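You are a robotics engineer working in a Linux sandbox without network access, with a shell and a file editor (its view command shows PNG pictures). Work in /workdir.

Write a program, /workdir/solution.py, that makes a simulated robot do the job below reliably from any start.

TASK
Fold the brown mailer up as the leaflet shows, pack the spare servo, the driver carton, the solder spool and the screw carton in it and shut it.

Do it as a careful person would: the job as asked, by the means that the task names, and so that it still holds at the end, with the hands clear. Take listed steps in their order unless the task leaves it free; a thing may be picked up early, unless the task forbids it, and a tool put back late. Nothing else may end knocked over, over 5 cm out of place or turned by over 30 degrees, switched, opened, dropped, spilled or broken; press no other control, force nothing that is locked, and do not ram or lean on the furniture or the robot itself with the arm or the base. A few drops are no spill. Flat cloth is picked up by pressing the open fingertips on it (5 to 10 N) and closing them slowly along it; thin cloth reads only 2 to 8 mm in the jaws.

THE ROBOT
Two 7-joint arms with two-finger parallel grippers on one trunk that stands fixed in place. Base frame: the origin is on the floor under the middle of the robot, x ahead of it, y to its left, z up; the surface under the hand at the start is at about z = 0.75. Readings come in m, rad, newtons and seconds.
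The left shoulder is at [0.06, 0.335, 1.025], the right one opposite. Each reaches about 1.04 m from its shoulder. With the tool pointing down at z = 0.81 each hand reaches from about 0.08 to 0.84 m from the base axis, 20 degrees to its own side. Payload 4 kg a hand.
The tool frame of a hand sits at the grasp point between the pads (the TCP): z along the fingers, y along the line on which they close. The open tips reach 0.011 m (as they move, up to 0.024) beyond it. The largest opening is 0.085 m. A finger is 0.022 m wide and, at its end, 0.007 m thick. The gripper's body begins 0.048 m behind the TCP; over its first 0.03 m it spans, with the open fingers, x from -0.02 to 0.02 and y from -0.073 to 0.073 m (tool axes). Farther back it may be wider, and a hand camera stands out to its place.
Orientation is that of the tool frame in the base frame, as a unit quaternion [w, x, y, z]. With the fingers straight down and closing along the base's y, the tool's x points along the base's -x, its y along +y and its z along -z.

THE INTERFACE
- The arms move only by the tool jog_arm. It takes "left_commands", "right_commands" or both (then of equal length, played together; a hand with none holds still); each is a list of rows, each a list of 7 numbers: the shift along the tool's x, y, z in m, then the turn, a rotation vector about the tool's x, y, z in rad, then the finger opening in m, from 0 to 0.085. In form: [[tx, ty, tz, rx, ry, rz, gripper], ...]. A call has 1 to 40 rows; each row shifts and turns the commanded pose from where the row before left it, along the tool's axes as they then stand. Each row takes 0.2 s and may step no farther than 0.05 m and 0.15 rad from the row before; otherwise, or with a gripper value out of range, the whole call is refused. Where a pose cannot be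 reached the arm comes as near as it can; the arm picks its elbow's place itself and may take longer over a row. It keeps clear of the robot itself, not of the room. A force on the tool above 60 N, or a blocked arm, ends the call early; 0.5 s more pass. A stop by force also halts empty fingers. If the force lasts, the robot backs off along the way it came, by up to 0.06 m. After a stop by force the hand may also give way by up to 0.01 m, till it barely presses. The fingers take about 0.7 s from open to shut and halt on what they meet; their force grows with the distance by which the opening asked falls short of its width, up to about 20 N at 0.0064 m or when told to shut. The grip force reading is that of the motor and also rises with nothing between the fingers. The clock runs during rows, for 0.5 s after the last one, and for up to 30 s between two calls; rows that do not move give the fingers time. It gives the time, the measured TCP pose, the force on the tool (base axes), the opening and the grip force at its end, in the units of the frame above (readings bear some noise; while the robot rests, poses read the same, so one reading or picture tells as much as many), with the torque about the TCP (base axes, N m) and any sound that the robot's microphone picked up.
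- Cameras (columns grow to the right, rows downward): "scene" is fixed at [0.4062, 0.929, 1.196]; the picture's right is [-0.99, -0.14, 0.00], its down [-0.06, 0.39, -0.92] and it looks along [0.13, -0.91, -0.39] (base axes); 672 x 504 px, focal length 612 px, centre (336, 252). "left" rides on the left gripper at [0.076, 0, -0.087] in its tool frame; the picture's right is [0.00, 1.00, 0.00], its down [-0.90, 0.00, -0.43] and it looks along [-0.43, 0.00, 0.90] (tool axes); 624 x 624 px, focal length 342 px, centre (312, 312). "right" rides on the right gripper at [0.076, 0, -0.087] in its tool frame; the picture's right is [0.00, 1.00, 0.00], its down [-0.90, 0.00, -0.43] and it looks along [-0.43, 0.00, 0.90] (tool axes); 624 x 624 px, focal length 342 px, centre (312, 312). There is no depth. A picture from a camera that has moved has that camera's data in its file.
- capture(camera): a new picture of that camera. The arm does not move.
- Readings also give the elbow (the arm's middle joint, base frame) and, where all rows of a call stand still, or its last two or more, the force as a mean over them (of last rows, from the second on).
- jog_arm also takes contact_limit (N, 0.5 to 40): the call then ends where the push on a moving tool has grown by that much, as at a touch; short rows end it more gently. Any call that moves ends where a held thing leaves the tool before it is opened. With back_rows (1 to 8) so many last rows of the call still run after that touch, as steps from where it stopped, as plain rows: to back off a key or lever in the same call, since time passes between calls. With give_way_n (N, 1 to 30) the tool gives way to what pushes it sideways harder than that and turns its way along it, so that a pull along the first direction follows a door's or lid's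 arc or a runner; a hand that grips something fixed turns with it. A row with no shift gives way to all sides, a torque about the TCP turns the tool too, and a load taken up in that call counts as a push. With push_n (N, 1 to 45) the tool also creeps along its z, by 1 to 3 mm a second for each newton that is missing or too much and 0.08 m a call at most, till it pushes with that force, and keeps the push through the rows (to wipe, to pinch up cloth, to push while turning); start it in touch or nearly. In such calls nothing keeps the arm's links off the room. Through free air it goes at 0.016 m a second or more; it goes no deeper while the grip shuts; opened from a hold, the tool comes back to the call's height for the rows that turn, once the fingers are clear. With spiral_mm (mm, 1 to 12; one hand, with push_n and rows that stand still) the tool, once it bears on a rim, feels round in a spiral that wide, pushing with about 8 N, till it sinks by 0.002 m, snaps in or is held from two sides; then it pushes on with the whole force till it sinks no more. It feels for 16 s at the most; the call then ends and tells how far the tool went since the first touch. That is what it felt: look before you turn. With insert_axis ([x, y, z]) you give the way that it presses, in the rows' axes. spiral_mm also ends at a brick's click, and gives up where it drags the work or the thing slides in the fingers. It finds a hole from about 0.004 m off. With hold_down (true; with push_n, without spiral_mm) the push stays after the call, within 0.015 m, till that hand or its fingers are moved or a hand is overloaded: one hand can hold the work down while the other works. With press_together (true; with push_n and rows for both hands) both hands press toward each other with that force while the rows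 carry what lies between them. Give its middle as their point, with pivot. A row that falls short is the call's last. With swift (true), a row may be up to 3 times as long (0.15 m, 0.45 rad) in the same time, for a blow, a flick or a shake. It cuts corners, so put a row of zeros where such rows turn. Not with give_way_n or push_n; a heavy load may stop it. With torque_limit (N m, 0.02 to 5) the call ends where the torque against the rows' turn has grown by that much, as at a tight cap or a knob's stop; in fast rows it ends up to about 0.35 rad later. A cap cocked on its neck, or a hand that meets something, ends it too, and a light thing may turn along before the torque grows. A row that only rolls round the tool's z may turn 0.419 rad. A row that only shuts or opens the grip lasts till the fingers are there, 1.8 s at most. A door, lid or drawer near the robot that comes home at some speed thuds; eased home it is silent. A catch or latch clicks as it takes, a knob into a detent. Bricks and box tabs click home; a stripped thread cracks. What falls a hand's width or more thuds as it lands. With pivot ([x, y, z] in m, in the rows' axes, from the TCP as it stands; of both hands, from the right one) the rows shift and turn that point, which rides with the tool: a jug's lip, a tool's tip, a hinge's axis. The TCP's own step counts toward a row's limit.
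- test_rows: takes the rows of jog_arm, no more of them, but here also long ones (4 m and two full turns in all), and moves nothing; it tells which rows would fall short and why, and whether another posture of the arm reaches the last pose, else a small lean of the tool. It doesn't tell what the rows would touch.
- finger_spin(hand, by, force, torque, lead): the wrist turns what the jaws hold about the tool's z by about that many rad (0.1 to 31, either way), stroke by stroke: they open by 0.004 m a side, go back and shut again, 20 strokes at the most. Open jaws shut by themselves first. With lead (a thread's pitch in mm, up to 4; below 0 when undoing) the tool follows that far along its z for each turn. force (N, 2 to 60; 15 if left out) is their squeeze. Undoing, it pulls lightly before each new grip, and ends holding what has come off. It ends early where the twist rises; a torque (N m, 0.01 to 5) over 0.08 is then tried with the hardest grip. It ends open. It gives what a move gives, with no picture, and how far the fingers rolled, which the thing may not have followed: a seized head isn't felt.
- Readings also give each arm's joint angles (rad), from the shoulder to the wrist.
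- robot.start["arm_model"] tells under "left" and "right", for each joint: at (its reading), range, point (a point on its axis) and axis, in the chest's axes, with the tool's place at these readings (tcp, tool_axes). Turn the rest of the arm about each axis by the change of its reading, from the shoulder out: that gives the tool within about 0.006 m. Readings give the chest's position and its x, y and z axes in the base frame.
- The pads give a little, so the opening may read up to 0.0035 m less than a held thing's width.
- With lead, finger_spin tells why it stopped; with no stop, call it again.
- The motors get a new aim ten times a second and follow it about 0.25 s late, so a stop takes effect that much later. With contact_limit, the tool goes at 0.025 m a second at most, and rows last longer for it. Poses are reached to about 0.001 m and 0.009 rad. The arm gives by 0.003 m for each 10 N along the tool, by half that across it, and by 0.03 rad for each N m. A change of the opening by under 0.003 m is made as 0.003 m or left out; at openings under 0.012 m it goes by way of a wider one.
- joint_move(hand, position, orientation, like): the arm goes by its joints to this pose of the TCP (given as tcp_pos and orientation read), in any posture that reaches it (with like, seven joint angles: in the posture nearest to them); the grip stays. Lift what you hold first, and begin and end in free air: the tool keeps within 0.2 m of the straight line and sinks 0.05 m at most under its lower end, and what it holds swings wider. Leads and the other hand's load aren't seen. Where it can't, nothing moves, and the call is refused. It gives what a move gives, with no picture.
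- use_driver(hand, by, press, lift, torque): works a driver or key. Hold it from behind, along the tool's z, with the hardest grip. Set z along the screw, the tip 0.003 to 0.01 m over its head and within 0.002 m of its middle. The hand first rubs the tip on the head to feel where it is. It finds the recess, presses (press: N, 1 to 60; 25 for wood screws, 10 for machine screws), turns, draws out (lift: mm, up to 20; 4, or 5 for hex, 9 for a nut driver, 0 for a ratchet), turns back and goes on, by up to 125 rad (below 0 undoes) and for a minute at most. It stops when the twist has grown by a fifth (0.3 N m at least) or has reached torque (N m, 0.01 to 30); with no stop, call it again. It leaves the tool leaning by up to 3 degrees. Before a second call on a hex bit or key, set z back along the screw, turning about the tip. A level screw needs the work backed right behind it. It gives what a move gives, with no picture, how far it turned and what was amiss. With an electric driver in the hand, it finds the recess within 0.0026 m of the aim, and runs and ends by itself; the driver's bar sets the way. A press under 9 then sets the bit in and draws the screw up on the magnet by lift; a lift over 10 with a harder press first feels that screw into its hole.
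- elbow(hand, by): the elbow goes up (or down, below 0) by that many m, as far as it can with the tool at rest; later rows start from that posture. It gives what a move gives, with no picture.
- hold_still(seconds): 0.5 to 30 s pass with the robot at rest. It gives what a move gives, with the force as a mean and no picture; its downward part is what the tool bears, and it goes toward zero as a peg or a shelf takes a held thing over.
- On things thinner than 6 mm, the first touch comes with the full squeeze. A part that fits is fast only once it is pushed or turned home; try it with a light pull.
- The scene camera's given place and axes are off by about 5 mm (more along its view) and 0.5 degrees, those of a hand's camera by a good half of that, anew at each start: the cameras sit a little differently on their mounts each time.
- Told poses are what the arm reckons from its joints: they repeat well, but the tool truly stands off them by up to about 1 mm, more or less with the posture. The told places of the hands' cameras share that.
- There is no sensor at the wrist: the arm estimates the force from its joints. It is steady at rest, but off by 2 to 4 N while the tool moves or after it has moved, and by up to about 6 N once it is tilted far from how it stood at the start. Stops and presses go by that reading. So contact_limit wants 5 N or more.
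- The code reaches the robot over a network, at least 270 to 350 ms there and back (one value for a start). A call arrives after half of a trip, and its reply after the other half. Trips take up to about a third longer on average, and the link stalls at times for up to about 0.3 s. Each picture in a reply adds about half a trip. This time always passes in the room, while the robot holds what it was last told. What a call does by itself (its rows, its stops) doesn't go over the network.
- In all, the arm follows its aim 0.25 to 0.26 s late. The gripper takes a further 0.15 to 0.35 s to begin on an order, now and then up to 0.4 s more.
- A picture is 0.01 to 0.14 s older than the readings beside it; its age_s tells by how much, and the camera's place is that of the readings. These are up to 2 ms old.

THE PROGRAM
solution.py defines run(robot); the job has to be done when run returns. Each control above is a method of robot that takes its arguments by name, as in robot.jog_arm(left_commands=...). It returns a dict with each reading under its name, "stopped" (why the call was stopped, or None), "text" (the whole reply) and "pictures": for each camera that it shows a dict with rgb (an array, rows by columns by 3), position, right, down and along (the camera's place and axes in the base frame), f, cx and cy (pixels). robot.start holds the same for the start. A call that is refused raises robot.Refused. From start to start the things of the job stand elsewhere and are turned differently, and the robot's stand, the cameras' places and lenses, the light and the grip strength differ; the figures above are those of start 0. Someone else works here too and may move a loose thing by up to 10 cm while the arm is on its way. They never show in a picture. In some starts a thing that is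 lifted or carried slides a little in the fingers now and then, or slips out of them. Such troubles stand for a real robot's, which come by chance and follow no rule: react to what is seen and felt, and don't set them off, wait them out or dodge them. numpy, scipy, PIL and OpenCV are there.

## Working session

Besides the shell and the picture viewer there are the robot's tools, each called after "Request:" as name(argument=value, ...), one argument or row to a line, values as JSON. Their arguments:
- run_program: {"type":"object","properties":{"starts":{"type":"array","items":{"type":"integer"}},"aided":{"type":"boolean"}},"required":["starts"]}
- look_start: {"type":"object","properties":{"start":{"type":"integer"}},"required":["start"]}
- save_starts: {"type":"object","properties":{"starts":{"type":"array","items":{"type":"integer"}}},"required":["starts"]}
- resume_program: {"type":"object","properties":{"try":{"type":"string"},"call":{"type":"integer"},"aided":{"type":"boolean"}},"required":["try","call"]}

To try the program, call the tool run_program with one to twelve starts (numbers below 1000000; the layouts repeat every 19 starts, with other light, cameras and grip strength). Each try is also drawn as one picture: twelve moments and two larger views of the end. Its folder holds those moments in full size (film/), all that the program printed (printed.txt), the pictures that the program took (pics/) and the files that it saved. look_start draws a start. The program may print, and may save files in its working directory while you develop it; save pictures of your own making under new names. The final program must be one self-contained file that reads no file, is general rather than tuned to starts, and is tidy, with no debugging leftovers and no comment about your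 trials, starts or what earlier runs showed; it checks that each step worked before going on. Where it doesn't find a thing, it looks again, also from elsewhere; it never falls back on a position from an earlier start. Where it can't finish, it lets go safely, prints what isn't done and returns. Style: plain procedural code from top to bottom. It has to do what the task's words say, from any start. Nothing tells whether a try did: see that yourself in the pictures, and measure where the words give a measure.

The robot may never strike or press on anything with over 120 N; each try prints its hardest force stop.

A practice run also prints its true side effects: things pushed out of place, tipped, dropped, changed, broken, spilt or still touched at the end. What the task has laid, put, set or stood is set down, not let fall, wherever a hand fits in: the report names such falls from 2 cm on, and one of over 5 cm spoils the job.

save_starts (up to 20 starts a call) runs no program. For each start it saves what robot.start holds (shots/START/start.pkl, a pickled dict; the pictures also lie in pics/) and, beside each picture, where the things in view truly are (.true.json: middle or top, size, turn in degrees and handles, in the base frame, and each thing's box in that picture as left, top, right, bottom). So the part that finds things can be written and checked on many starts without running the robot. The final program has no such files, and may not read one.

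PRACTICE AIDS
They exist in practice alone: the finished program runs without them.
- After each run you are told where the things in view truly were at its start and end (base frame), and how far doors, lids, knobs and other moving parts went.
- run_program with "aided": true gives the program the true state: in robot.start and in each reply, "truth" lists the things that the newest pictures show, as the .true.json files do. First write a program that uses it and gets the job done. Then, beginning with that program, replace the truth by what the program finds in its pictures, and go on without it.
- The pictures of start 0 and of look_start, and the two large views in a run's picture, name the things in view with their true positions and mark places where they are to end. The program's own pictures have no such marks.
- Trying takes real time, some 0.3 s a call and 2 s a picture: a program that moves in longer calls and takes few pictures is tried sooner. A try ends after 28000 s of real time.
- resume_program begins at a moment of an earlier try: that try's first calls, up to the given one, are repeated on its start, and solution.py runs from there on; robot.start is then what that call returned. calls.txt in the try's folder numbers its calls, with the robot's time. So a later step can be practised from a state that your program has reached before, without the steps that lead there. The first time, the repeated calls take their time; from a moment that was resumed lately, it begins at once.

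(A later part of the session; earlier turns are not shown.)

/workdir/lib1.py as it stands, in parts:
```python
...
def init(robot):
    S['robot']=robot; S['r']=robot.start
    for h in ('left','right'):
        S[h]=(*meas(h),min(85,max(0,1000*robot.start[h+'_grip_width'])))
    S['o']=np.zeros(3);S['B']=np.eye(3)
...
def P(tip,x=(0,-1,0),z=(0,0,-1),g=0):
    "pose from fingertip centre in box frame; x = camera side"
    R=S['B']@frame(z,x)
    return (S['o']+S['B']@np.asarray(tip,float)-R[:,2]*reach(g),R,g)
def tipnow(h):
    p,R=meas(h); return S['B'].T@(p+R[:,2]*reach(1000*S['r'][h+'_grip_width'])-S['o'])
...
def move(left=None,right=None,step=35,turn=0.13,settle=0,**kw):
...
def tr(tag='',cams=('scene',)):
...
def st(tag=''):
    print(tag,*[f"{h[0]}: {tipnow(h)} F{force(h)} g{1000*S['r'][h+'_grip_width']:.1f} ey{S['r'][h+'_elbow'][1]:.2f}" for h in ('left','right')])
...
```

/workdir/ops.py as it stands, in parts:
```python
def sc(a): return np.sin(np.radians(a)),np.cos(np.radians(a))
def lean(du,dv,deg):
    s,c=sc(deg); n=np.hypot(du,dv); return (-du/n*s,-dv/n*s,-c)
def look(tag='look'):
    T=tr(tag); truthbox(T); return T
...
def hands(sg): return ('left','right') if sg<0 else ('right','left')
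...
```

Request:
resume_program(
  try="018_start16",
  call=54,
  aided=true,
)

```text
start 16: the program ran to its end; ended at 161 s after 26 calls; force stops 0; side effects: spares box front is still touched; picture: runs/019_start16/film.png
truly, at the start (base frame, m): brown mailer middle [0.416, 0.099, 0.751], turned -96.0 degrees; spare servo middle [0.446, -0.197, 0.766], turned -89.0 degrees; brown mailer inside top [0.42, 0.099, 0.753], turned -96.0 degrees; driver carton middle [0.447, -0.281, 0.764], turned -89.0 degrees; solder spool middle [0.356, -0.198, 0.765], turned -89.0 degrees; screw carton middle [0.357, -0.282, 0.764], turned -89.0 degrees; brown mailer back wall middle [0.499, 0.091, 0.751], turned to -0.0 degrees (shut 90.0, open 0.0); picking board middle [0.401, -0.24, 0.753], turned -89.0 degrees; brown mailer left outer wall middle [0.427, 0.211, 0.751], turned to -0.0 degrees (shut 90.0, open 0.0); brown mailer left back ear middle [0.508, 0.194, 0.751], turned to 0.0 degrees (shut 90.0, open 0.0); brown mailer front wall middle [0.334, 0.108, 0.751], turned to 0.0 degrees (shut 90.0, open 0.0); brown mailer right back ear middle [0.487, -0.012, 0.751], turned to 0.0 degrees (shut 90.0, open 0.0); brown mailer right outer wall middle [0.405, -0.013, 0.751], turned to -0.0 degrees (shut 90.0, open 0.0); brown mailer left wall top middle [0.431, 0.243, 0.751], turned to 0.0 degrees (shut 90.0, open 0.0); brown mailer lid middle [0.58, 0.083, 0.751], turned to -0.0 degrees (shut 90.0, open 0.0); brown mailer left front ear middle [0.345, 0.21, 0.751], turned to -0.0 degrees (shut 90.0, open 0.0)
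truly, at the end (base frame, m): brown mailer middle [0.352, 0.193, 0.752], turned -90.0 degrees; spare servo middle [0.446, -0.197, 0.766], turned -89.0 degrees; brown mailer inside top [0.356, 0.193, 0.753], turned -90.0 degrees; driver carton middle [0.447, -0.281, 0.764], turned -89.0 degrees; solder spool middle [0.356, -0.198, 0.765], turned -89.0 degrees; brown mailer front wall middle [0.298, 0.193, 0.78], turned to 89.4 degrees (shut 90.0, open 0.0); brown mailer left inner wall middle [0.351, 0.37, 0.752], turned to 0.1 degrees (shut 90.0, open 0.0); brown mailer right outer wall middle [0.353, 0.081, 0.752], turned to 0.9 degrees (shut 90.0, open 0.0); brown mailer left wall top middle [0.352, 0.338, 0.752], turned to 0.1 degrees (shut 90.0, open 0.0); brown mailer left front ear middle [0.321, 0.271, 0.779], turned to 95.0 degrees (shut 90.0, open 0.0); brown mailer left outer wall middle [0.352, 0.306, 0.752], turned to 0.1 degrees (shut 90.0, open 0.0); brown mailer back wall middle [0.415, 0.193, 0.779], turned to 72.2 degrees (shut 90.0, open 0.0); brown mailer right wall top middle [0.353, 0.048, 0.752], turned to -0.7 degrees (shut 90.0, open 0.0); brown mailer left back ear middle [0.392, 0.277, 0.785], turned to 80.6 degrees (shut 90.0, open 0.0); brown mailer left lid wing middle [0.439, 0.287, 0.858], turned to 0.1 degrees (shut 90.0, open 0.0); brown mailer right back ear middle [0.416, 0.09, 0.778], turned to -1.1 degrees (shut 90.0, open 0.0)
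truly, parts that move: brown mailer back wall turns from 90 (shut) to 0 (open) degrees: -0 at the start, -0 to 104.5 on the way, 72.2 at the end; brown mailer left outer wall turns from 90 (shut) to 0 (open) degrees: -0 at the start, -2.5 to 0.2 on the way, 0.1 at the end; brown mailer left back ear turns from 90 (shut) to 0 (open) degrees: 0 at the start, -1.1 to 137.1 on the way, 80.6 at the end; brown mailer front wall turns from 90 (shut) to 0 (open) degrees: 0 at the start, 0 to 142.3 on the way, 89.4 at the end; brown mailer right back ear turns from 90 (shut) to 0 (open) degrees: 0 at the start, -7 to 0.1 on the way, -1.1 at the end; brown mailer right outer wall turns from 90 (shut) to 0 (open) degrees: -0 at the start, -1.8 to 1 on the way, 0.9 at the end; brown mailer left wall top turns from 90 (shut) to 0 (open) degrees: 0 at the start, 0 to 2.3 on the way, 0.1 at the end; brown mailer lid turns from 90 (shut) to 0 (open) degrees: -0 at the start, -0.1 to 14.4 on the way, 1.1 at the end
look box [348. 186. 752.] yaw -88.0 tilt 0 BW=81 LID=1 RBE=-1 RFE=-5 RIW=1 RWT=-1 TF=4
pinched l: [-150.1  -90.6  130.3] F[ 2.1 -1.1  0.1] g0.0 ey0.41 r: [ 22.3 -53.9  10.8] F[ 1.9 -0.9 -2.2] g3.3 ey-0.17
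held l: [-150.   -90.8  130.4] F[ 2.1 -1.1  0.1] g0.0 ey0.41 r: [ 17.2 -52.3  10.2] F[ 7.8 -2.1 21.2] g2.7 ey-0.16
look box [-4.   1.1  2. ] yaw -88.0 tilt 0 BW=79 FW=90 LFE=-5 LID=1 RBE=-1 RFE=-5 RIW=1 RWT=-1
front ear l: [-104.4  -31.1   16.3] F[ 2.4 -3.5 -2.3] g0.0 ey0.67 r: [ 20.3 -53.1  10.2] F[ 8.2 -2.  22.3] g3.3 ey-0.16
 box [-1.  1.  2.] yaw -88.0 tilt 0 BW=79 FW=90 LBE=-1 LFE=59 RFE=-5 RWT=-1
back ear l: [-111.4   39.2   16. ] F[-4.5 12.4  1.6] g0.0 ey0.66 r: [ 19.7 -58.   10.4] F[10.8 -5.2 22.9] g3.9 ey-0.17
 box [-6.2 -5.8  2. ] yaw -84.0 tilt 1 BW=104 FW=90 LBE=17 LFE=28 LOW=-2 LWT=2 RFE=-5 ROW=1
kinked box [-5.1 -1.8  2. ] yaw -86.0 tilt 0 BW=80 FW=90 LBE=5 LFE=28 RFE=-5 ROW=1
 l: [-71.3  -0.5  16.9] F[-0.1 -4.4 -0.9] g51.9 ey0.66 r: [ 16.7 -51.4   9.5] F[ 7.8 -0.7 22. ] g3.6 ey-0.16
70 box [-1.9  4.1  1. ] yaw -90.0 tilt 0 BW=76 FW=90 LBE=100 LFE=140 RFE=-5 ROW=1
 l: [-58.2  -0.9  16.6] F[ 2.4 -2.7 -1.5] g50.7 ey0.66 r: [ 16.7 -51.3   9.5] F[ 7.7 -0.8 22.1] g3.6 ey-0.16
58 box [-1.9  4.1  2. ] yaw -90.0 tilt 0 BW=74 FW=90 LBE=125 LFE=155 RFE=-5 ROW=1
   !! stopped in row 1 (left hand): the held thing left the tool; the commanded pose is now the measured one
 l: [-53.9   0.6  16. ] F[-2.  -3.4 -2.8] g50.1 ey0.66 r: [ 16.5 -51.4   9.4] F[ 8.4 -1.3 23.3] g3.3 ey-0.16
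52 box [-1.9  3.1  2. ] yaw -90.0 tilt 0 BW=72 FW=90 LBE=137 LFE=160 RFE=-5 ROW=1
ears box [-2.9  3.1  2. ] yaw -90.0 tilt 0 BW=72 FW=89 LBE=81 LFE=95 RFE=-5 ROW=1 RWT=-1
```

```bash
cd /workdir && cat >> ops.py <<'EOF'
def s_side(sg):
    h,o=hands(sg); look()
    def Q(w,z,lam=0,g=0,v=0,ref='lead'):
        s,c=sc(lam); k=g/2+7 if ref=='lead' else -g/2
        return P([sg*(w+k*c),v,z-k*s],F,lean(sg,0,lam),g)
    V=-28; edge=209; push=7
    move(**{h:[Q(edge+9,90,v=V),Q(edge+9,10,v=V)]})
    move(**{h:[Q(edge+9,-1,v=V),Q(edge+9,-1,v=V),Q(edge-push,-1,v=V)]},step=5,settle=1); st('push')
    got=tipnow(h)[0]*sg-7; print('  edge',got-edge); L=64.5; H=got-L
    move(**{h:[Q(got-push,-1,v=V)]+[Q(H+(L-push)*sc(a)[1],-1+(L-push*0.6)*sc(a)[0],v=V) for a in np.linspace(3,45,10)]},step=7); st('kinked'); tr()
    d=H-144.5
    move(**{h:[Q(d+166,40,25,v=V),Q(d+152,45,35,v=-20)]},step=10); st(); tr('152')
    move(**{h:[Q(d+139,60,35,v=-10),Q(d+114,79,35,0,0)]},step=10); st(); tr('114')
    move(**{h:[Q(77,84,35,40),Q(52,72,35,40)]},step=10); st(); tr('52')
    O=lambda w,z,lam,g:Q(w,z,lam,g,0,'outer')
    move(**{h:[O(85,43,35,40),O(85,35,15,40)]},step=5); st(); tr('15deg')
    move(**{h:[O(85,25,0,32)]},step=5); st(); tr('0deg')
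    move(**{h:[O(85,22,0,18)]},step=5,settle=3); st(); tr('18')
    move(**{h:[O(79.5,22,0,0)]},step=5,settle=4); st(); tr('shut')
    move(**{h:[O(94,22,0,30)]},step=5,settle=4)
    move(**{h:[O(94,90,0,30)]}); tr('free')
EOF
cat > e.py <<'EOF'
def run(robot):
    init(robot)
    s_side(-1)
    for c in ('left','right'): robot.capture(camera=c)
EOF
cat lib1.py ops.py e.py > solution.py; tail -3 runs/019_start16/calls.txt
```

```text
78 159.6 s capture
79 160.1 s capture
80 160.6 s capture
```

Request:
resume_program(
  try="019_start16",
  call=80,
  aided=true,
)

```text
start 16: the program ran to its end; ended at 196 s after 24 calls; force stops 0; side effects: spares box is still touched; spares box front is still touched; picture: runs/020_start16/film.png
truly, at the start (base frame, m): brown mailer middle [0.416, 0.099, 0.751], turned -96.0 degrees; spare servo middle [0.446, -0.197, 0.766], turned -89.0 degrees; brown mailer inside top [0.42, 0.099, 0.753], turned -96.0 degrees; driver carton middle [0.447, -0.281, 0.764], turned -89.0 degrees; solder spool middle [0.356, -0.198, 0.765], turned -89.0 degrees; screw carton middle [0.357, -0.282, 0.764], turned -89.0 degrees; brown mailer back wall middle [0.499, 0.091, 0.751], turned to -0.0 degrees (shut 90.0, open 0.0); picking board middle [0.401, -0.24, 0.753], turned -89.0 degrees; brown mailer left outer wall middle [0.427, 0.211, 0.751], turned to -0.0 degrees (shut 90.0, open 0.0); brown mailer left back ear middle [0.508, 0.194, 0.751], turned to 0.0 degrees (shut 90.0, open 0.0); brown mailer front wall middle [0.334, 0.108, 0.751], turned to 0.0 degrees (shut 90.0, open 0.0); brown mailer right back ear middle [0.487, -0.012, 0.751], turned to 0.0 degrees (shut 90.0, open 0.0); brown mailer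 right outer wall middle [0.405, -0.013, 0.751], turned to -0.0 degrees (shut 90.0, open 0.0); brown mailer left wall top middle [0.431, 0.243, 0.751], turned to 0.0 degrees (shut 90.0, open 0.0); brown mailer lid middle [0.58, 0.083, 0.751], turned to -0.0 degrees (shut 90.0, open 0.0); brown mailer left front ear middle [0.345, 0.21, 0.751], turned to -0.0 degrees (shut 90.0, open 0.0)
truly, at the end (base frame, m): brown mailer middle [0.353, 0.195, 0.752], turned -89.0 degrees; spare servo middle [0.446, -0.197, 0.766], turned -89.0 degrees; brown mailer inside top [0.357, 0.195, 0.753], turned -89.0 degrees; driver carton middle [0.447, -0.281, 0.764], turned -89.0 degrees; brown mailer front wall middle [0.298, 0.194, 0.78], turned to 89.2 degrees (shut 90.0, open 0.0); brown mailer left lid wing middle [0.427, 0.289, 0.861], turned to 0.1 degrees (shut 90.0, open 0.0); brown mailer left front ear middle [0.321, 0.274, 0.779], turned to 91.1 degrees (shut 90.0, open 0.0); brown mailer left back ear middle [0.389, 0.284, 0.783], turned to 67.7 degrees (shut 90.0, open 0.0); brown mailer right outer wall middle [0.354, 0.082, 0.752], turned to 0.8 degrees (shut 90.0, open 0.0); brown mailer lid middle [0.428, 0.196, 0.86], turned to 0.6 degrees (shut 90.0, open 0.0); brown mailer left outer wall middle [0.351, 0.307, 0.752], turned to 0.1 degrees (shut 90.0, open 0.0); brown mailer back wall middle [0.412, 0.195, 0.78], turned to 78.6 degrees (shut 90.0, open 0.0); brown mailer right wall top middle [0.355, 0.05, 0.752], turned to -0.6 degrees (shut 90.0, open 0.0); brown mailer left inner wall middle [0.35, 0.364, 0.771], turned to 42.5 degrees (shut 90.0, open 0.0); brown mailer left wall top middle [0.351, 0.34, 0.752], turned to -0.3 degrees (shut 90.0, open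 0.0); brown mailer right back ear middle [0.414, 0.092, 0.779], turned to -1.0 degrees (shut 90.0, open 0.0)
truly, parts that move: brown mailer back wall turns from 90 (shut) to 0 (open) degrees: -0 at the start, -0 to 104.5 on the way, 78.6 at the end; brown mailer left outer wall turns from 90 (shut) to 0 (open) degrees: -0 at the start, -2.5 to 2.4 on the way, 0.1 at the end; brown mailer left back ear turns from 90 (shut) to 0 (open) degrees: 0 at the start, -1.1 to 137.1 on the way, 67.7 at the end; brown mailer front wall turns from 90 (shut) to 0 (open) degrees: 0 at the start, 0 to 89.8 on the way, 89.2 at the end; brown mailer right back ear turns from 90 (shut) to 0 (open) degrees: 0 at the start, -1.1 to 0 on the way, -1 at the end; brown mailer right outer wall turns from 90 (shut) to 0 (open) degrees: -0 at the start, -0 to 1 on the way, 0.8 at the end; brown mailer left wall top turns from 90 (shut) to 0 (open) degrees: 0 at the start, -0.3 to 11.3 on the way, -0.3 at the end; brown mailer lid turns from 90 (shut) to 0 (open) degrees: -0 at the start, -0 to 1.4 on the way, 0.6 at the end
look box [352. 193. 752.] yaw -90.0 tilt 0 BW=72 FW=89 LBE=81 LFE=95 RBE=-1 RFE=-5 ROW=1 RWT=-1
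push l: [-213.1  -28.3   -0. ] F[-6.3 -0.8  3.3] g0.0 ey0.50 r: [ 20.6 -53.5   9. ] F[ 7.5  0.3 23.9] g3.3 ey-0.15
  edge -2.8569837467011894
kinked l: [-193.1  -28.4   44.1] F[-8.3 -1.5  6.3] g0.0 ey0.49 r: [ 20.7 -53.5   9. ] F[ 7.9  0.3 24.7] g3.3 ey-0.15
 box [-1.  0.  2.] yaw -89.0 tilt 0 BW=72 FW=89 LBE=81 LFE=95 LIW=37 LWT=11 RBE=-1 RFE=-5 RIW=1 ROW=1 RWT=-1
 l: [-154.7  -20.3   41.5] F[ 0.5 -1.  -0.1] g0.0 ey0.72 r: [ 20.8 -53.5   8.9] F[ 8.4  0.3 25.1] g3.3 ey-0.15
152 box [-1.  0.  2.] yaw -89.0 tilt 0 BW=72 FW=89 LBE=81 LFE=95 LIW=80 LOW=2 LWT=8 LID=1 RBE=-1 RFE=-5 RIW=1 ROW=1 RWT=-1
 l: [-116.6   -0.8   75. ] F[ 2.1 -2.  -1.6] g0.0 ey0.70 r: [ 20.7 -53.5   8.8] F[ 7.5  0.2 23.5] g3.3 ey-0.15
114 box [-1.  0.  2.] yaw -89.0 tilt 0 BW=72 FW=89 LBE=81 LFE=95 LIW=43 RBE=-1 RFE=-5 ROW=1 RWT=-1
 l: [-74.2  -1.3  55.9] F[ 1.8 -0.8 -0.8] g39.9 ey0.69 r: [ 20.7 -53.4   8.9] F[ 7.1  0.3 23.6] g3.3 ey-0.15
52 box [-1.  0.  2.] yaw -89.0 tilt 0 BW=72 FW=89 LBE=81 LFE=95 LIW=43 LID=1 RFE=-5 ROW=1 RWT=-1
 l: [-66.3  -1.2  39.4] F[ 1.5 -1.9 -0.7] g39.9 ey0.55 r: [ 20.6 -53.4   8.9] F[ 6.9  0.3 24.4] g3.3 ey-0.15
15deg box [-1.  0.  2.] yaw -89.0 tilt 0 BW=72 FW=89 LBE=81 LFE=95 LIW=42 LID=1 RBE=-1 RFE=-5 ROW=1 RWT=-1
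 l: [-70.2  -2.   24.9] F[ 0.5 -3.8  2.6] g32.1 ey0.45 r: [ 20.5 -53.4   8.8] F[ 8.2  0.2 24.7] g3.3 ey-0.15
0deg box [-1.  0.  1.] yaw -89.0 tilt 0 BW=77 FW=89 LBE=78 LFE=95 LIW=42 LID=1 RBE=-1 RFE=-5 ROW=1 RWT=-1
 l: [-77.2  -3.3  22.2] F[ 1.8 -5.   2.6] g18.3 ey0.45 r: [ 20.4 -53.3   8.8] F[ 8.4  0.3 26. ] g3.3 ey-0.15
18 box [-1.  0.  1.] yaw -89.0 tilt 0 BW=81 FW=89 LBE=77 LFE=95 LIW=42 LID=1 RBE=-1 RFE=-5 ROW=1 RWT=-1
 l: [-80.1  -3.5  21.8] F[ 0.7 -7.2  2. ] g2.7 ey0.46 r: [ 20.1 -53.2   8.8] F[ 7.8 -0.  24.8] g3.3 ey-0.15
shut box [-1.  1.  1.] yaw -89.0 tilt 0 BW=81 FW=89 LBE=83 LFE=91 LIW=42 LID=1 RFE=-5 ROW=1 RWT=-1
free box [-2.  1.  2.] yaw -89.0 tilt 0 BW=79 FW=89 LBE=68 LFE=91 LIW=42 LID=1 RFE=-5 ROW=1 RWT=-1
```

```bash
cd /workdir
python3 - <<'EOF'
s=open('/workdir/ops.py').read()
a=s.index("def s_side")
s=s[:a]+'''def s_side(sg):
    h,o=hands(sg); look()
    def Q(w,z,lam=0,g=0,v=0,ref='lead'):
        s,c=sc(lam); k,b={'lead':(g/2+7,0),'ledge':(g/2+13,6),'outer':(-g/2,0)}[ref]
        return P([sg*(w+k*c-b*s),v,z-k*s-b*c],F,lean(sg,0,lam),g)
    V=-28; edge=209; push=8
    move(**{h:[Q(edge+9,90,v=V),Q(edge+9,10,v=V)]})
    move(**{h:[Q(edge+9,-1,v=V),Q(edge+9,-1,v=V),Q(edge-push,-1,v=V)]},step=5,settle=1); st('push')
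    got=tipnow(h)[0]*sg-7; print('  edge',got-edge); L=61; H=got-L
    move(**{h:[Q(got-push,-1,v=V)]+[Q(H+(L-push)*sc(a)[1],-1+(L-push*0.6)*sc(a)[0],v=V) for a in np.linspace(3,58,12)]},step=7); st('kinked'); tr()
    C=lambda p,g=0,R=92:Q(83+R*sc(p)[1],1.5+R*sc(p)[0],40,g,0,'ledge')
    move(**{h:[Q(215,45,v=V),Q(215,22,40,ref='ledge')]},step=15); tr('rest')
    move(**{h:[Q(185,22,40,ref='ledge'),C(20),C(30),C(40)]},step=10); st(); tr('40')
    move(**{h:[C(50),C(60),C(70),C(80,15)]},step=10); st(); tr('80')
    move(**{h:[C(90,36),C(100,36),C(110,36)]},step=10); st(); tr('110')
    O=lambda w,z,lam,g:Q(w,z,lam,g,0,'outer')
    move(**{h:[O(85,48,38,36),O(85,40,20,36)]},step=5); st(); tr('20deg')
    move(**{h:[O(85,25,0,32)]},step=5); st(); tr('0deg')
    move(**{h:[O(85,22,0,18)]},step=5,settle=3); st(); tr('18')
    move(**{h:[O(79.5,22,0,0)]},step=5,settle=4); st(); tr('shut')
    move(**{h:[O(94,22,0,30)]},step=5,settle=4)
    move(**{h:[O(94,90,0,30)]}); tr('free')
'''
open('/workdir/ops.py','w').write(s)
EOF
cat lib1.py ops.py e.py > solution.py
```

```text
(no output)
```

Request:
resume_program(
  try="019_start16",
  call=80,
  aided=true,
)

```text
start 16: the program ran to its end; ended at 201 s after 26 calls; force stops 0; side effects: spares box is still touched; spares box front is still touched; picture: runs/021_start16/film.png
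truly, at the start (base frame, m): brown mailer middle [0.416, 0.099, 0.751], turned -96.0 degrees; spare servo middle [0.446, -0.197, 0.766], turned -89.0 degrees; brown mailer inside top [0.42, 0.099, 0.753], turned -96.0 degrees; driver carton middle [0.447, -0.281, 0.764], turned -89.0 degrees; solder spool middle [0.356, -0.198, 0.765], turned -89.0 degrees; screw carton middle [0.357, -0.282, 0.764], turned -89.0 degrees; brown mailer back wall middle [0.499, 0.091, 0.751], turned to -0.0 degrees (shut 90.0, open 0.0); picking board middle [0.401, -0.24, 0.753], turned -89.0 degrees; brown mailer left outer wall middle [0.427, 0.211, 0.751], turned to -0.0 degrees (shut 90.0, open 0.0); brown mailer left back ear middle [0.508, 0.194, 0.751], turned to 0.0 degrees (shut 90.0, open 0.0); brown mailer front wall middle [0.334, 0.108, 0.751], turned to 0.0 degrees (shut 90.0, open 0.0); brown mailer right back ear middle [0.487, -0.012, 0.751], turned to 0.0 degrees (shut 90.0, open 0.0); brown mailer right outer wall middle [0.405, -0.013, 0.751], turned to -0.0 degrees (shut 90.0, open 0.0); brown mailer left wall top middle [0.431, 0.243, 0.751], turned to 0.0 degrees (shut 90.0, open 0.0); brown mailer lid middle [0.58, 0.083, 0.751], turned to -0.0 degrees (shut 90.0, open 0.0); brown mailer left front ear middle [0.345, 0.21, 0.751], turned to -0.0 degrees (shut 90.0, open 0.0)
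truly, at the end (base frame, m): brown mailer middle [0.352, 0.198, 0.752], turned -88.0 degrees; spare servo middle [0.446, -0.197, 0.766], turned -89.0 degrees; brown mailer inside top [0.356, 0.198, 0.753], turned -88.0 degrees; driver carton middle [0.447, -0.281, 0.764], turned -89.0 degrees; brown mailer front wall middle [0.297, 0.196, 0.78], turned to 89.2 degrees (shut 90.0, open 0.0); brown mailer left inner wall middle [0.349, 0.297, 0.821], turned to 65.9 degrees (shut 90.0, open 0.0); brown mailer left wall top middle [0.348, 0.318, 0.8], turned to 24.3 degrees (shut 90.0, open 0.0); brown mailer left lid wing middle [0.433, 0.293, 0.859], turned to 0.1 degrees (shut 90.0, open 0.0); brown mailer left back ear middle [0.388, 0.282, 0.785], turned to 80.6 degrees (shut 90.0, open 0.0); brown mailer left front ear middle [0.319, 0.275, 0.779], turned to 93.4 degrees (shut 90.0, open 0.0); brown mailer left outer wall middle [0.349, 0.299, 0.774], turned to 50.8 degrees (shut 90.0, open 0.0); brown mailer right outer wall middle [0.355, 0.085, 0.752], turned to 0.8 degrees (shut 90.0, open 0.0); brown mailer lid middle [0.436, 0.2, 0.858], turned to 0.4 degrees (shut 90.0, open 0.0); brown mailer back wall middle [0.414, 0.199, 0.78], turned to 73.9 degrees (shut 90.0, open 0.0); brown mailer right wall top middle [0.356, 0.053, 0.752], turned to -0.6 degrees (shut 90.0, open 0.0); brown mailer right back ear middle [0.417, 0.096, 0.778], turned to -1.0 degrees (shut 90.0, open 0.0)
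truly, parts that move: brown mailer back wall turns from 90 (shut) to 0 (open) degrees: -0 at the start, -0 to 74 on the way, 73.9 at the end; brown mailer left outer wall turns from 90 (shut) to 0 (open) degrees: -0 at the start, -0.2 to 90.7 on the way, 50.8 at the end; brown mailer left back ear turns from 90 (shut) to 0 (open) degrees: 0 at the start, 0 to 95.5 on the way, 80.6 at the end; brown mailer front wall turns from 90 (shut) to 0 (open) degrees: 0 at the start, 0 to 89.8 on the way, 89.2 at the end; brown mailer right back ear turns from 90 (shut) to 0 (open) degrees: 0 at the start, -1.1 to 0 on the way, -1 at the end; brown mailer right outer wall turns from 90 (shut) to 0 (open) degrees: -0 at the start, -0 to 0.9 on the way, 0.8 at the end; brown mailer left wall top turns from 90 (shut) to 0 (open) degrees: 0 at the start, 0 to 49.6 on the way, 24.3 at the end; brown mailer lid turns from 90 (shut) to 0 (open) degrees: -0 at the start, -0 to 0.6 on the way, 0.4 at the end
look box [352. 193. 752.] yaw -90.0 tilt 0 BW=72 FW=89 LBE=81 LFE=95 RBE=-1 ROW=1 RWT=-1
push l: [-213.   -28.1   -0. ] F[-7.3 -0.1  2.4] g0.0 ey0.50 r: [ 20.6 -53.4   9. ] F[ 8.   0.3 24.2] g3.3 ey-0.15
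  edge -2.961642438088859
kinked l: [-184.4  -28.2   50.1] F[-9.2 -2.2 11.1] g0.0 ey0.48 r: [ 20.8 -53.4   9. ] F[ 7.8  0.3 24.2] g3.3 ey-0.15
 box [-1.  0.  2.] yaw -89.0 tilt 0 BW=72 FW=89 LBE=81 LFE=95 LIW=54 LWT=5 RBE=-1 ROW=1 RWT=-1
rest box [-1.  0.  2.] yaw -89.0 tilt 0 BW=72 FW=89 LBE=81 LFE=95 LIW=24 RBE=-1 RIW=1 ROW=1 RWT=-1
 l: [-160.6   -0.5   47.5] F[ 2.2 -0.  -2.8] g0.0 ey0.74 r: [ 20.6 -53.7   8.9] F[ 7.3  0.2 24.2] g3.3 ey-0.15
40 box [-1.  0.  2.] yaw -89.0 tilt 1 BW=72 FW=90 LBE=81 LFE=95 LIW=39 LOW=24 LWT=7 RBE=-1 RIW=1 ROW=1 RWT=-1
 l: [-112.4   -0.8   74.2] F[ 0.6 -0.3 -0.6] g14.7 ey0.73 r: [ 20.5 -53.7   9. ] F[ 6.7  0.4 24.1] g3.3 ey-0.15
80 box [-1.  0.  2.] yaw -89.0 tilt 0 BW=72 FW=89 LBE=81 LFE=95 LIW=41 LOW=65 LWT=8 RBE=-1 ROW=1 RWT=-1
 l: [-72.5   0.   64.1] F[0.1 0.1 0.6] g36.9 ey0.72 r: [ 20.4 -53.7   8.8] F[ 6.8  0.5 23.7] g3.3 ey-0.15
110 box [-1.  0.  2.] yaw -89.0 tilt 0 BW=72 FW=89 LBE=92 LFE=97 LIW=52 LOW=91 LWT=17 LID=1 RBE=-1 ROW=1 RWT=-1
 l: [-68.6  -0.2  46.7] F[ 2.  -0.9  1.8] g36.3 ey0.62 r: [ 20.3 -53.8   8.8] F[ 8.1  0.3 24.7] g3.3 ey-0.15
20deg box [-1.  0.  1.] yaw -89.0 tilt 0 BW=72 FW=89 LBE=95 LFE=95 LIW=62 LOW=90 LWT=50 LID=1 ROW=1 RWT=-1
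 l: [-69.5  -0.5  28.6] F[ 0.4 -0.9 10.6] g33.9 ey0.48 r: [ 20.2 -53.8   8.7] F[ 7.5  0.5 25.2] g3.3 ey-0.15
0deg box [-2.  0.  1.] yaw -89.0 tilt 0 BW=72 FW=89 LBE=93 LFE=95 LIW=102 LOW=90 LWT=42 LID=1 ROW=1 RWT=-1
 l: [-73.   -0.3  25.4] F[ 7.1 -1.2  8.5] g27.9 ey0.48 r: [ 19.9 -53.3   8.6] F[ 7.3  0.5 24.7] g3.3 ey-0.15
18 box [-2.  0.  1.] yaw -89.0 tilt 0 BW=73 FW=89 LBE=89 LFE=94 LIW=114 LOW=90 LWT=38 LID=1 ROW=1 RWT=-1
 l: [-74.6   0.1  24.9] F[10.  -4.4  8.8] g26.7 ey0.48 r: [ 18.8 -53.4   8.6] F[ 5.8  0.8 24.1] g3.3 ey-0.15
shut box [-3.  0.  1.] yaw -89.0 tilt 0 BW=73 FW=89 LBE=89 LFE=94 LIW=115 LOW=90 LWT=39 LID=1 ROW=1 RWT=-1
free box [-4.  0.  2.] yaw -88.0 tilt 0 BW=74 FW=89 LBE=81 LFE=93 LIW=66 LOW=51 LWT=24 ROW=1 RWT=-1
```

```bash
cd /workdir; ls; cat lib1.py
```

```text
e.py
lib0.py
lib1.py
ops.py
pics
runs
shots
solution.py
start0
tools.py
v
import numpy as np, cv2, pickle, re
from scipy.spatial.transform import Rotation as Rot
np.set_printoptions(suppress=True,precision=1,linewidth=200)
S={}
UP=np.array([0,0,1.])
def quatR(q): return Rot.from_quat([q[1],q[2],q[3],q[0]]).as_matrix()
def Rquat(R):
    q=Rot.from_matrix(R).as_quat(); return [float(q[3]),float(q[0]),float(q[1]),float(q[2])]
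def rot(axis,deg): 
    a=np.asarray(axis,float); return Rot.from_rotvec(a/np.linalg.norm(a)*np.radians(deg)).as_matrix()
def frame(z,x):
    z=np.asarray(z,float);z=z/np.linalg.norm(z);x=np.asarray(x,float);x=x-z*(x@z);x/=np.linalg.norm(x)
    return np.column_stack([x,np.cross(z,x),z])
DOWN=frame([0,0,-1],[-1,0,0])
def reach(g): return np.sqrt(57.5**2-(g/2-5.5)**2)-33.4
def init(robot):
    S['robot']=robot; S['r']=robot.start
    for h in ('left','right'):
        S[h]=(*meas(h),min(85,max(0,1000*robot.start[h+'_grip_width'])))
    S['o']=np.zeros(3);S['B']=np.eye(3)
def meas(h):
    return 1000*np.array(S['r'][h+'_tcp_pos']),quatR(S['r'][h+'_orientation'])
def setbox(x,y,yaw,z=750):
    S['o']=np.array([x,y,z],float);S['B']=rot(UP,yaw)
def P(tip,x=(0,-1,0),z=(0,0,-1),g=0):
    "pose from fingertip centre in box frame; x = camera side"
    R=S['B']@frame(z,x)
    return (S['o']+S['B']@np.asarray(tip,float)-R[:,2]*reach(g),R,g)
def tipnow(h):
    p,R=meas(h); return S['B'].T@(p+R[:,2]*reach(1000*S['r'][h+'_grip_width'])-S['o'])
def force(h): return S['B'].T@np.array(S['r'][h+'_ft_force'])
def split(h,R):
    z=R[:,2]; ax=np.cross([0,0,-1.],z); n=np.linalg.norm(ax)
    sw=ax/max(n,1e-12)*np.arctan2(n,-z[2])
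    x=Rot.from_rotvec(-sw).apply(R[:,0]); lo=85 if h=='left' else -85
    return sw,(np.degrees(np.arctan2(x[1],x[0]))-lo)%360+lo
def join(sw,az): return Rot.from_rotvec(sw).as_matrix()@rot(UP,az-180)@DOWN
def angle(h,a,b):
    (s0,a0),(s1,a1)=split(h,a[1]),split(h,b[1])
    if abs(a1-a0)<30: return Rot.from_matrix(a[1].T@b[1]).magnitude()*1.05
    return np.linalg.norm(s1-s0)+np.radians(abs(a1-a0))
def between(h,a,b,t):
    (s0,a0),(s1,a1)=split(h,a[1]),split(h,b[1])
    return (a[0]+(b[0]-a[0])*t,join(s0+(s1-s0)*t,a0+(a1-a0)*t),a[2]+(b[2]-a[2])*t)
def move(left=None,right=None,step=35,turn=0.13,settle=0,**kw):
    paths={h:([w] if isinstance(w,tuple) else list(w)) for h,w in (('left',left),('right',right)) if w is not None}
    m=max(len(w) for w in paths.values())
    seq={h:[S[h]] for h in paths}
    for i in range(m):
        tg={h:w[min(i,len(w)-1)] for h,w in paths.items()}
        n=1
        for h in paths:
            a=seq[h][-1];b=tg[h]
            n=max(n,int(np.ceil(np.linalg.norm(b[0]-a[0])/step-1e-6)),int(np.ceil(angle(h,a,b)/turn-1e-6)))
        for h in paths:
            a=seq[h][-1]
            seq[h]+=[between(h,a,tg[h],(k+1)/n) for k in range(n)]
    for h in paths: seq[h]+=[seq[h][-1]]*settle
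    N=len(next(iter(seq.values())))-1; k=0; again=0
    while k<N:
        cmd={}
        for h in paths:
            q=seq[h][k:k+41]
            cmd[h+'_commands']=[[*map(float,a[1].T@(b[0]-a[0])/1000),*map(float,Rot.from_matrix(a[1].T@b[1]).as_rotvec()),float(np.clip(b[2]/1000,0,0.085))] for a,b in zip(q,q[1:])]
        r=S['r']=S['robot'].jog_arm(**cmd,**kw)
        for h in paths: S[h]=seq[h][min(k+40,N)]
        extra=[l for l in r['text'].split('\n') if not l.startswith(('left_','right_','chest','time','left joints','right joints','hardest','stops so'))]
        if extra and not(r['stopped'] and 'as much as was asked' in r['stopped'] and len(extra)==1): print('   !!',' | '.join(extra)[:300])
        if r['stopped'] or 'out of reach' in r['text']:
            row=re.search(r'row (\d+)',r['text'])
            j=min(N,k+int(row.group(1))) if row else N
            for h in paths: S[h]=(*meas(h),seq[h][j][2])
            if r['stopped'] and 'left the tool' in r['stopped']:
                return move(**{h:seq[h][max(j-1,1):] for h in paths},step=step,turn=turn*1.1,**kw)
            return r['stopped'] or 'reach'
        k+=40
    return None
def shifted(h,d,g=None):
    p,R,g0=S[h]; return (p+S['B']@np.asarray(d,float),R,g0 if g is None else g)
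SHORT=lambda n:''.join(w[0] for w in n.split()[2:]).upper() if n.split()[-1] not in('lid',) else 'LID'
def tr(tag='',cams=('scene',)):
    T={}
    for c in cams:
        r=S['robot'].capture(camera=c)
        for t in r.get('truth',[]): T[t['name']]=t
    m=T.get('brown mailer')
    s=''
    if m: s=f"box {S['B'].T@(1000*np.array(m['centre'])-S['o'])} yaw {m['yaw']} tilt {m['tilt']}"
    print(tag,s,' '.join(f"{SHORT(n)}={t['now']:.0f}" for n,t in sorted(T.items()) if 'now' in t and abs(t['now'])>0.4))
    return T
def st(tag=''):
    print(tag,*[f"{h[0]}: {tipnow(h)} F{force(h)} g{1000*S['r'][h+'_grip_width']:.1f} ey{S['r'][h+'_elbow'][1]:.2f}" for h in ('left','right')])
def truthbox(T=None):
    if T is None: T={t['name']:t for t in S['robot'].start['truth']}
    m=T['brown mailer']; setbox(1000*m['centre'][0],1000*m['centre'][1],m['yaw'])
def hold(h,n=15):
    r=S['r']=S['robot'].jog_arm(**{h+'_commands':[[0,0,0,0,0,0,S[h][2]/1000]]*3},push_n=n,hold_down=True)
    p,R=meas(h); S[h]=(p+R[:,2]*n/2.5,S[h][1],S[h][2])
    return r
```

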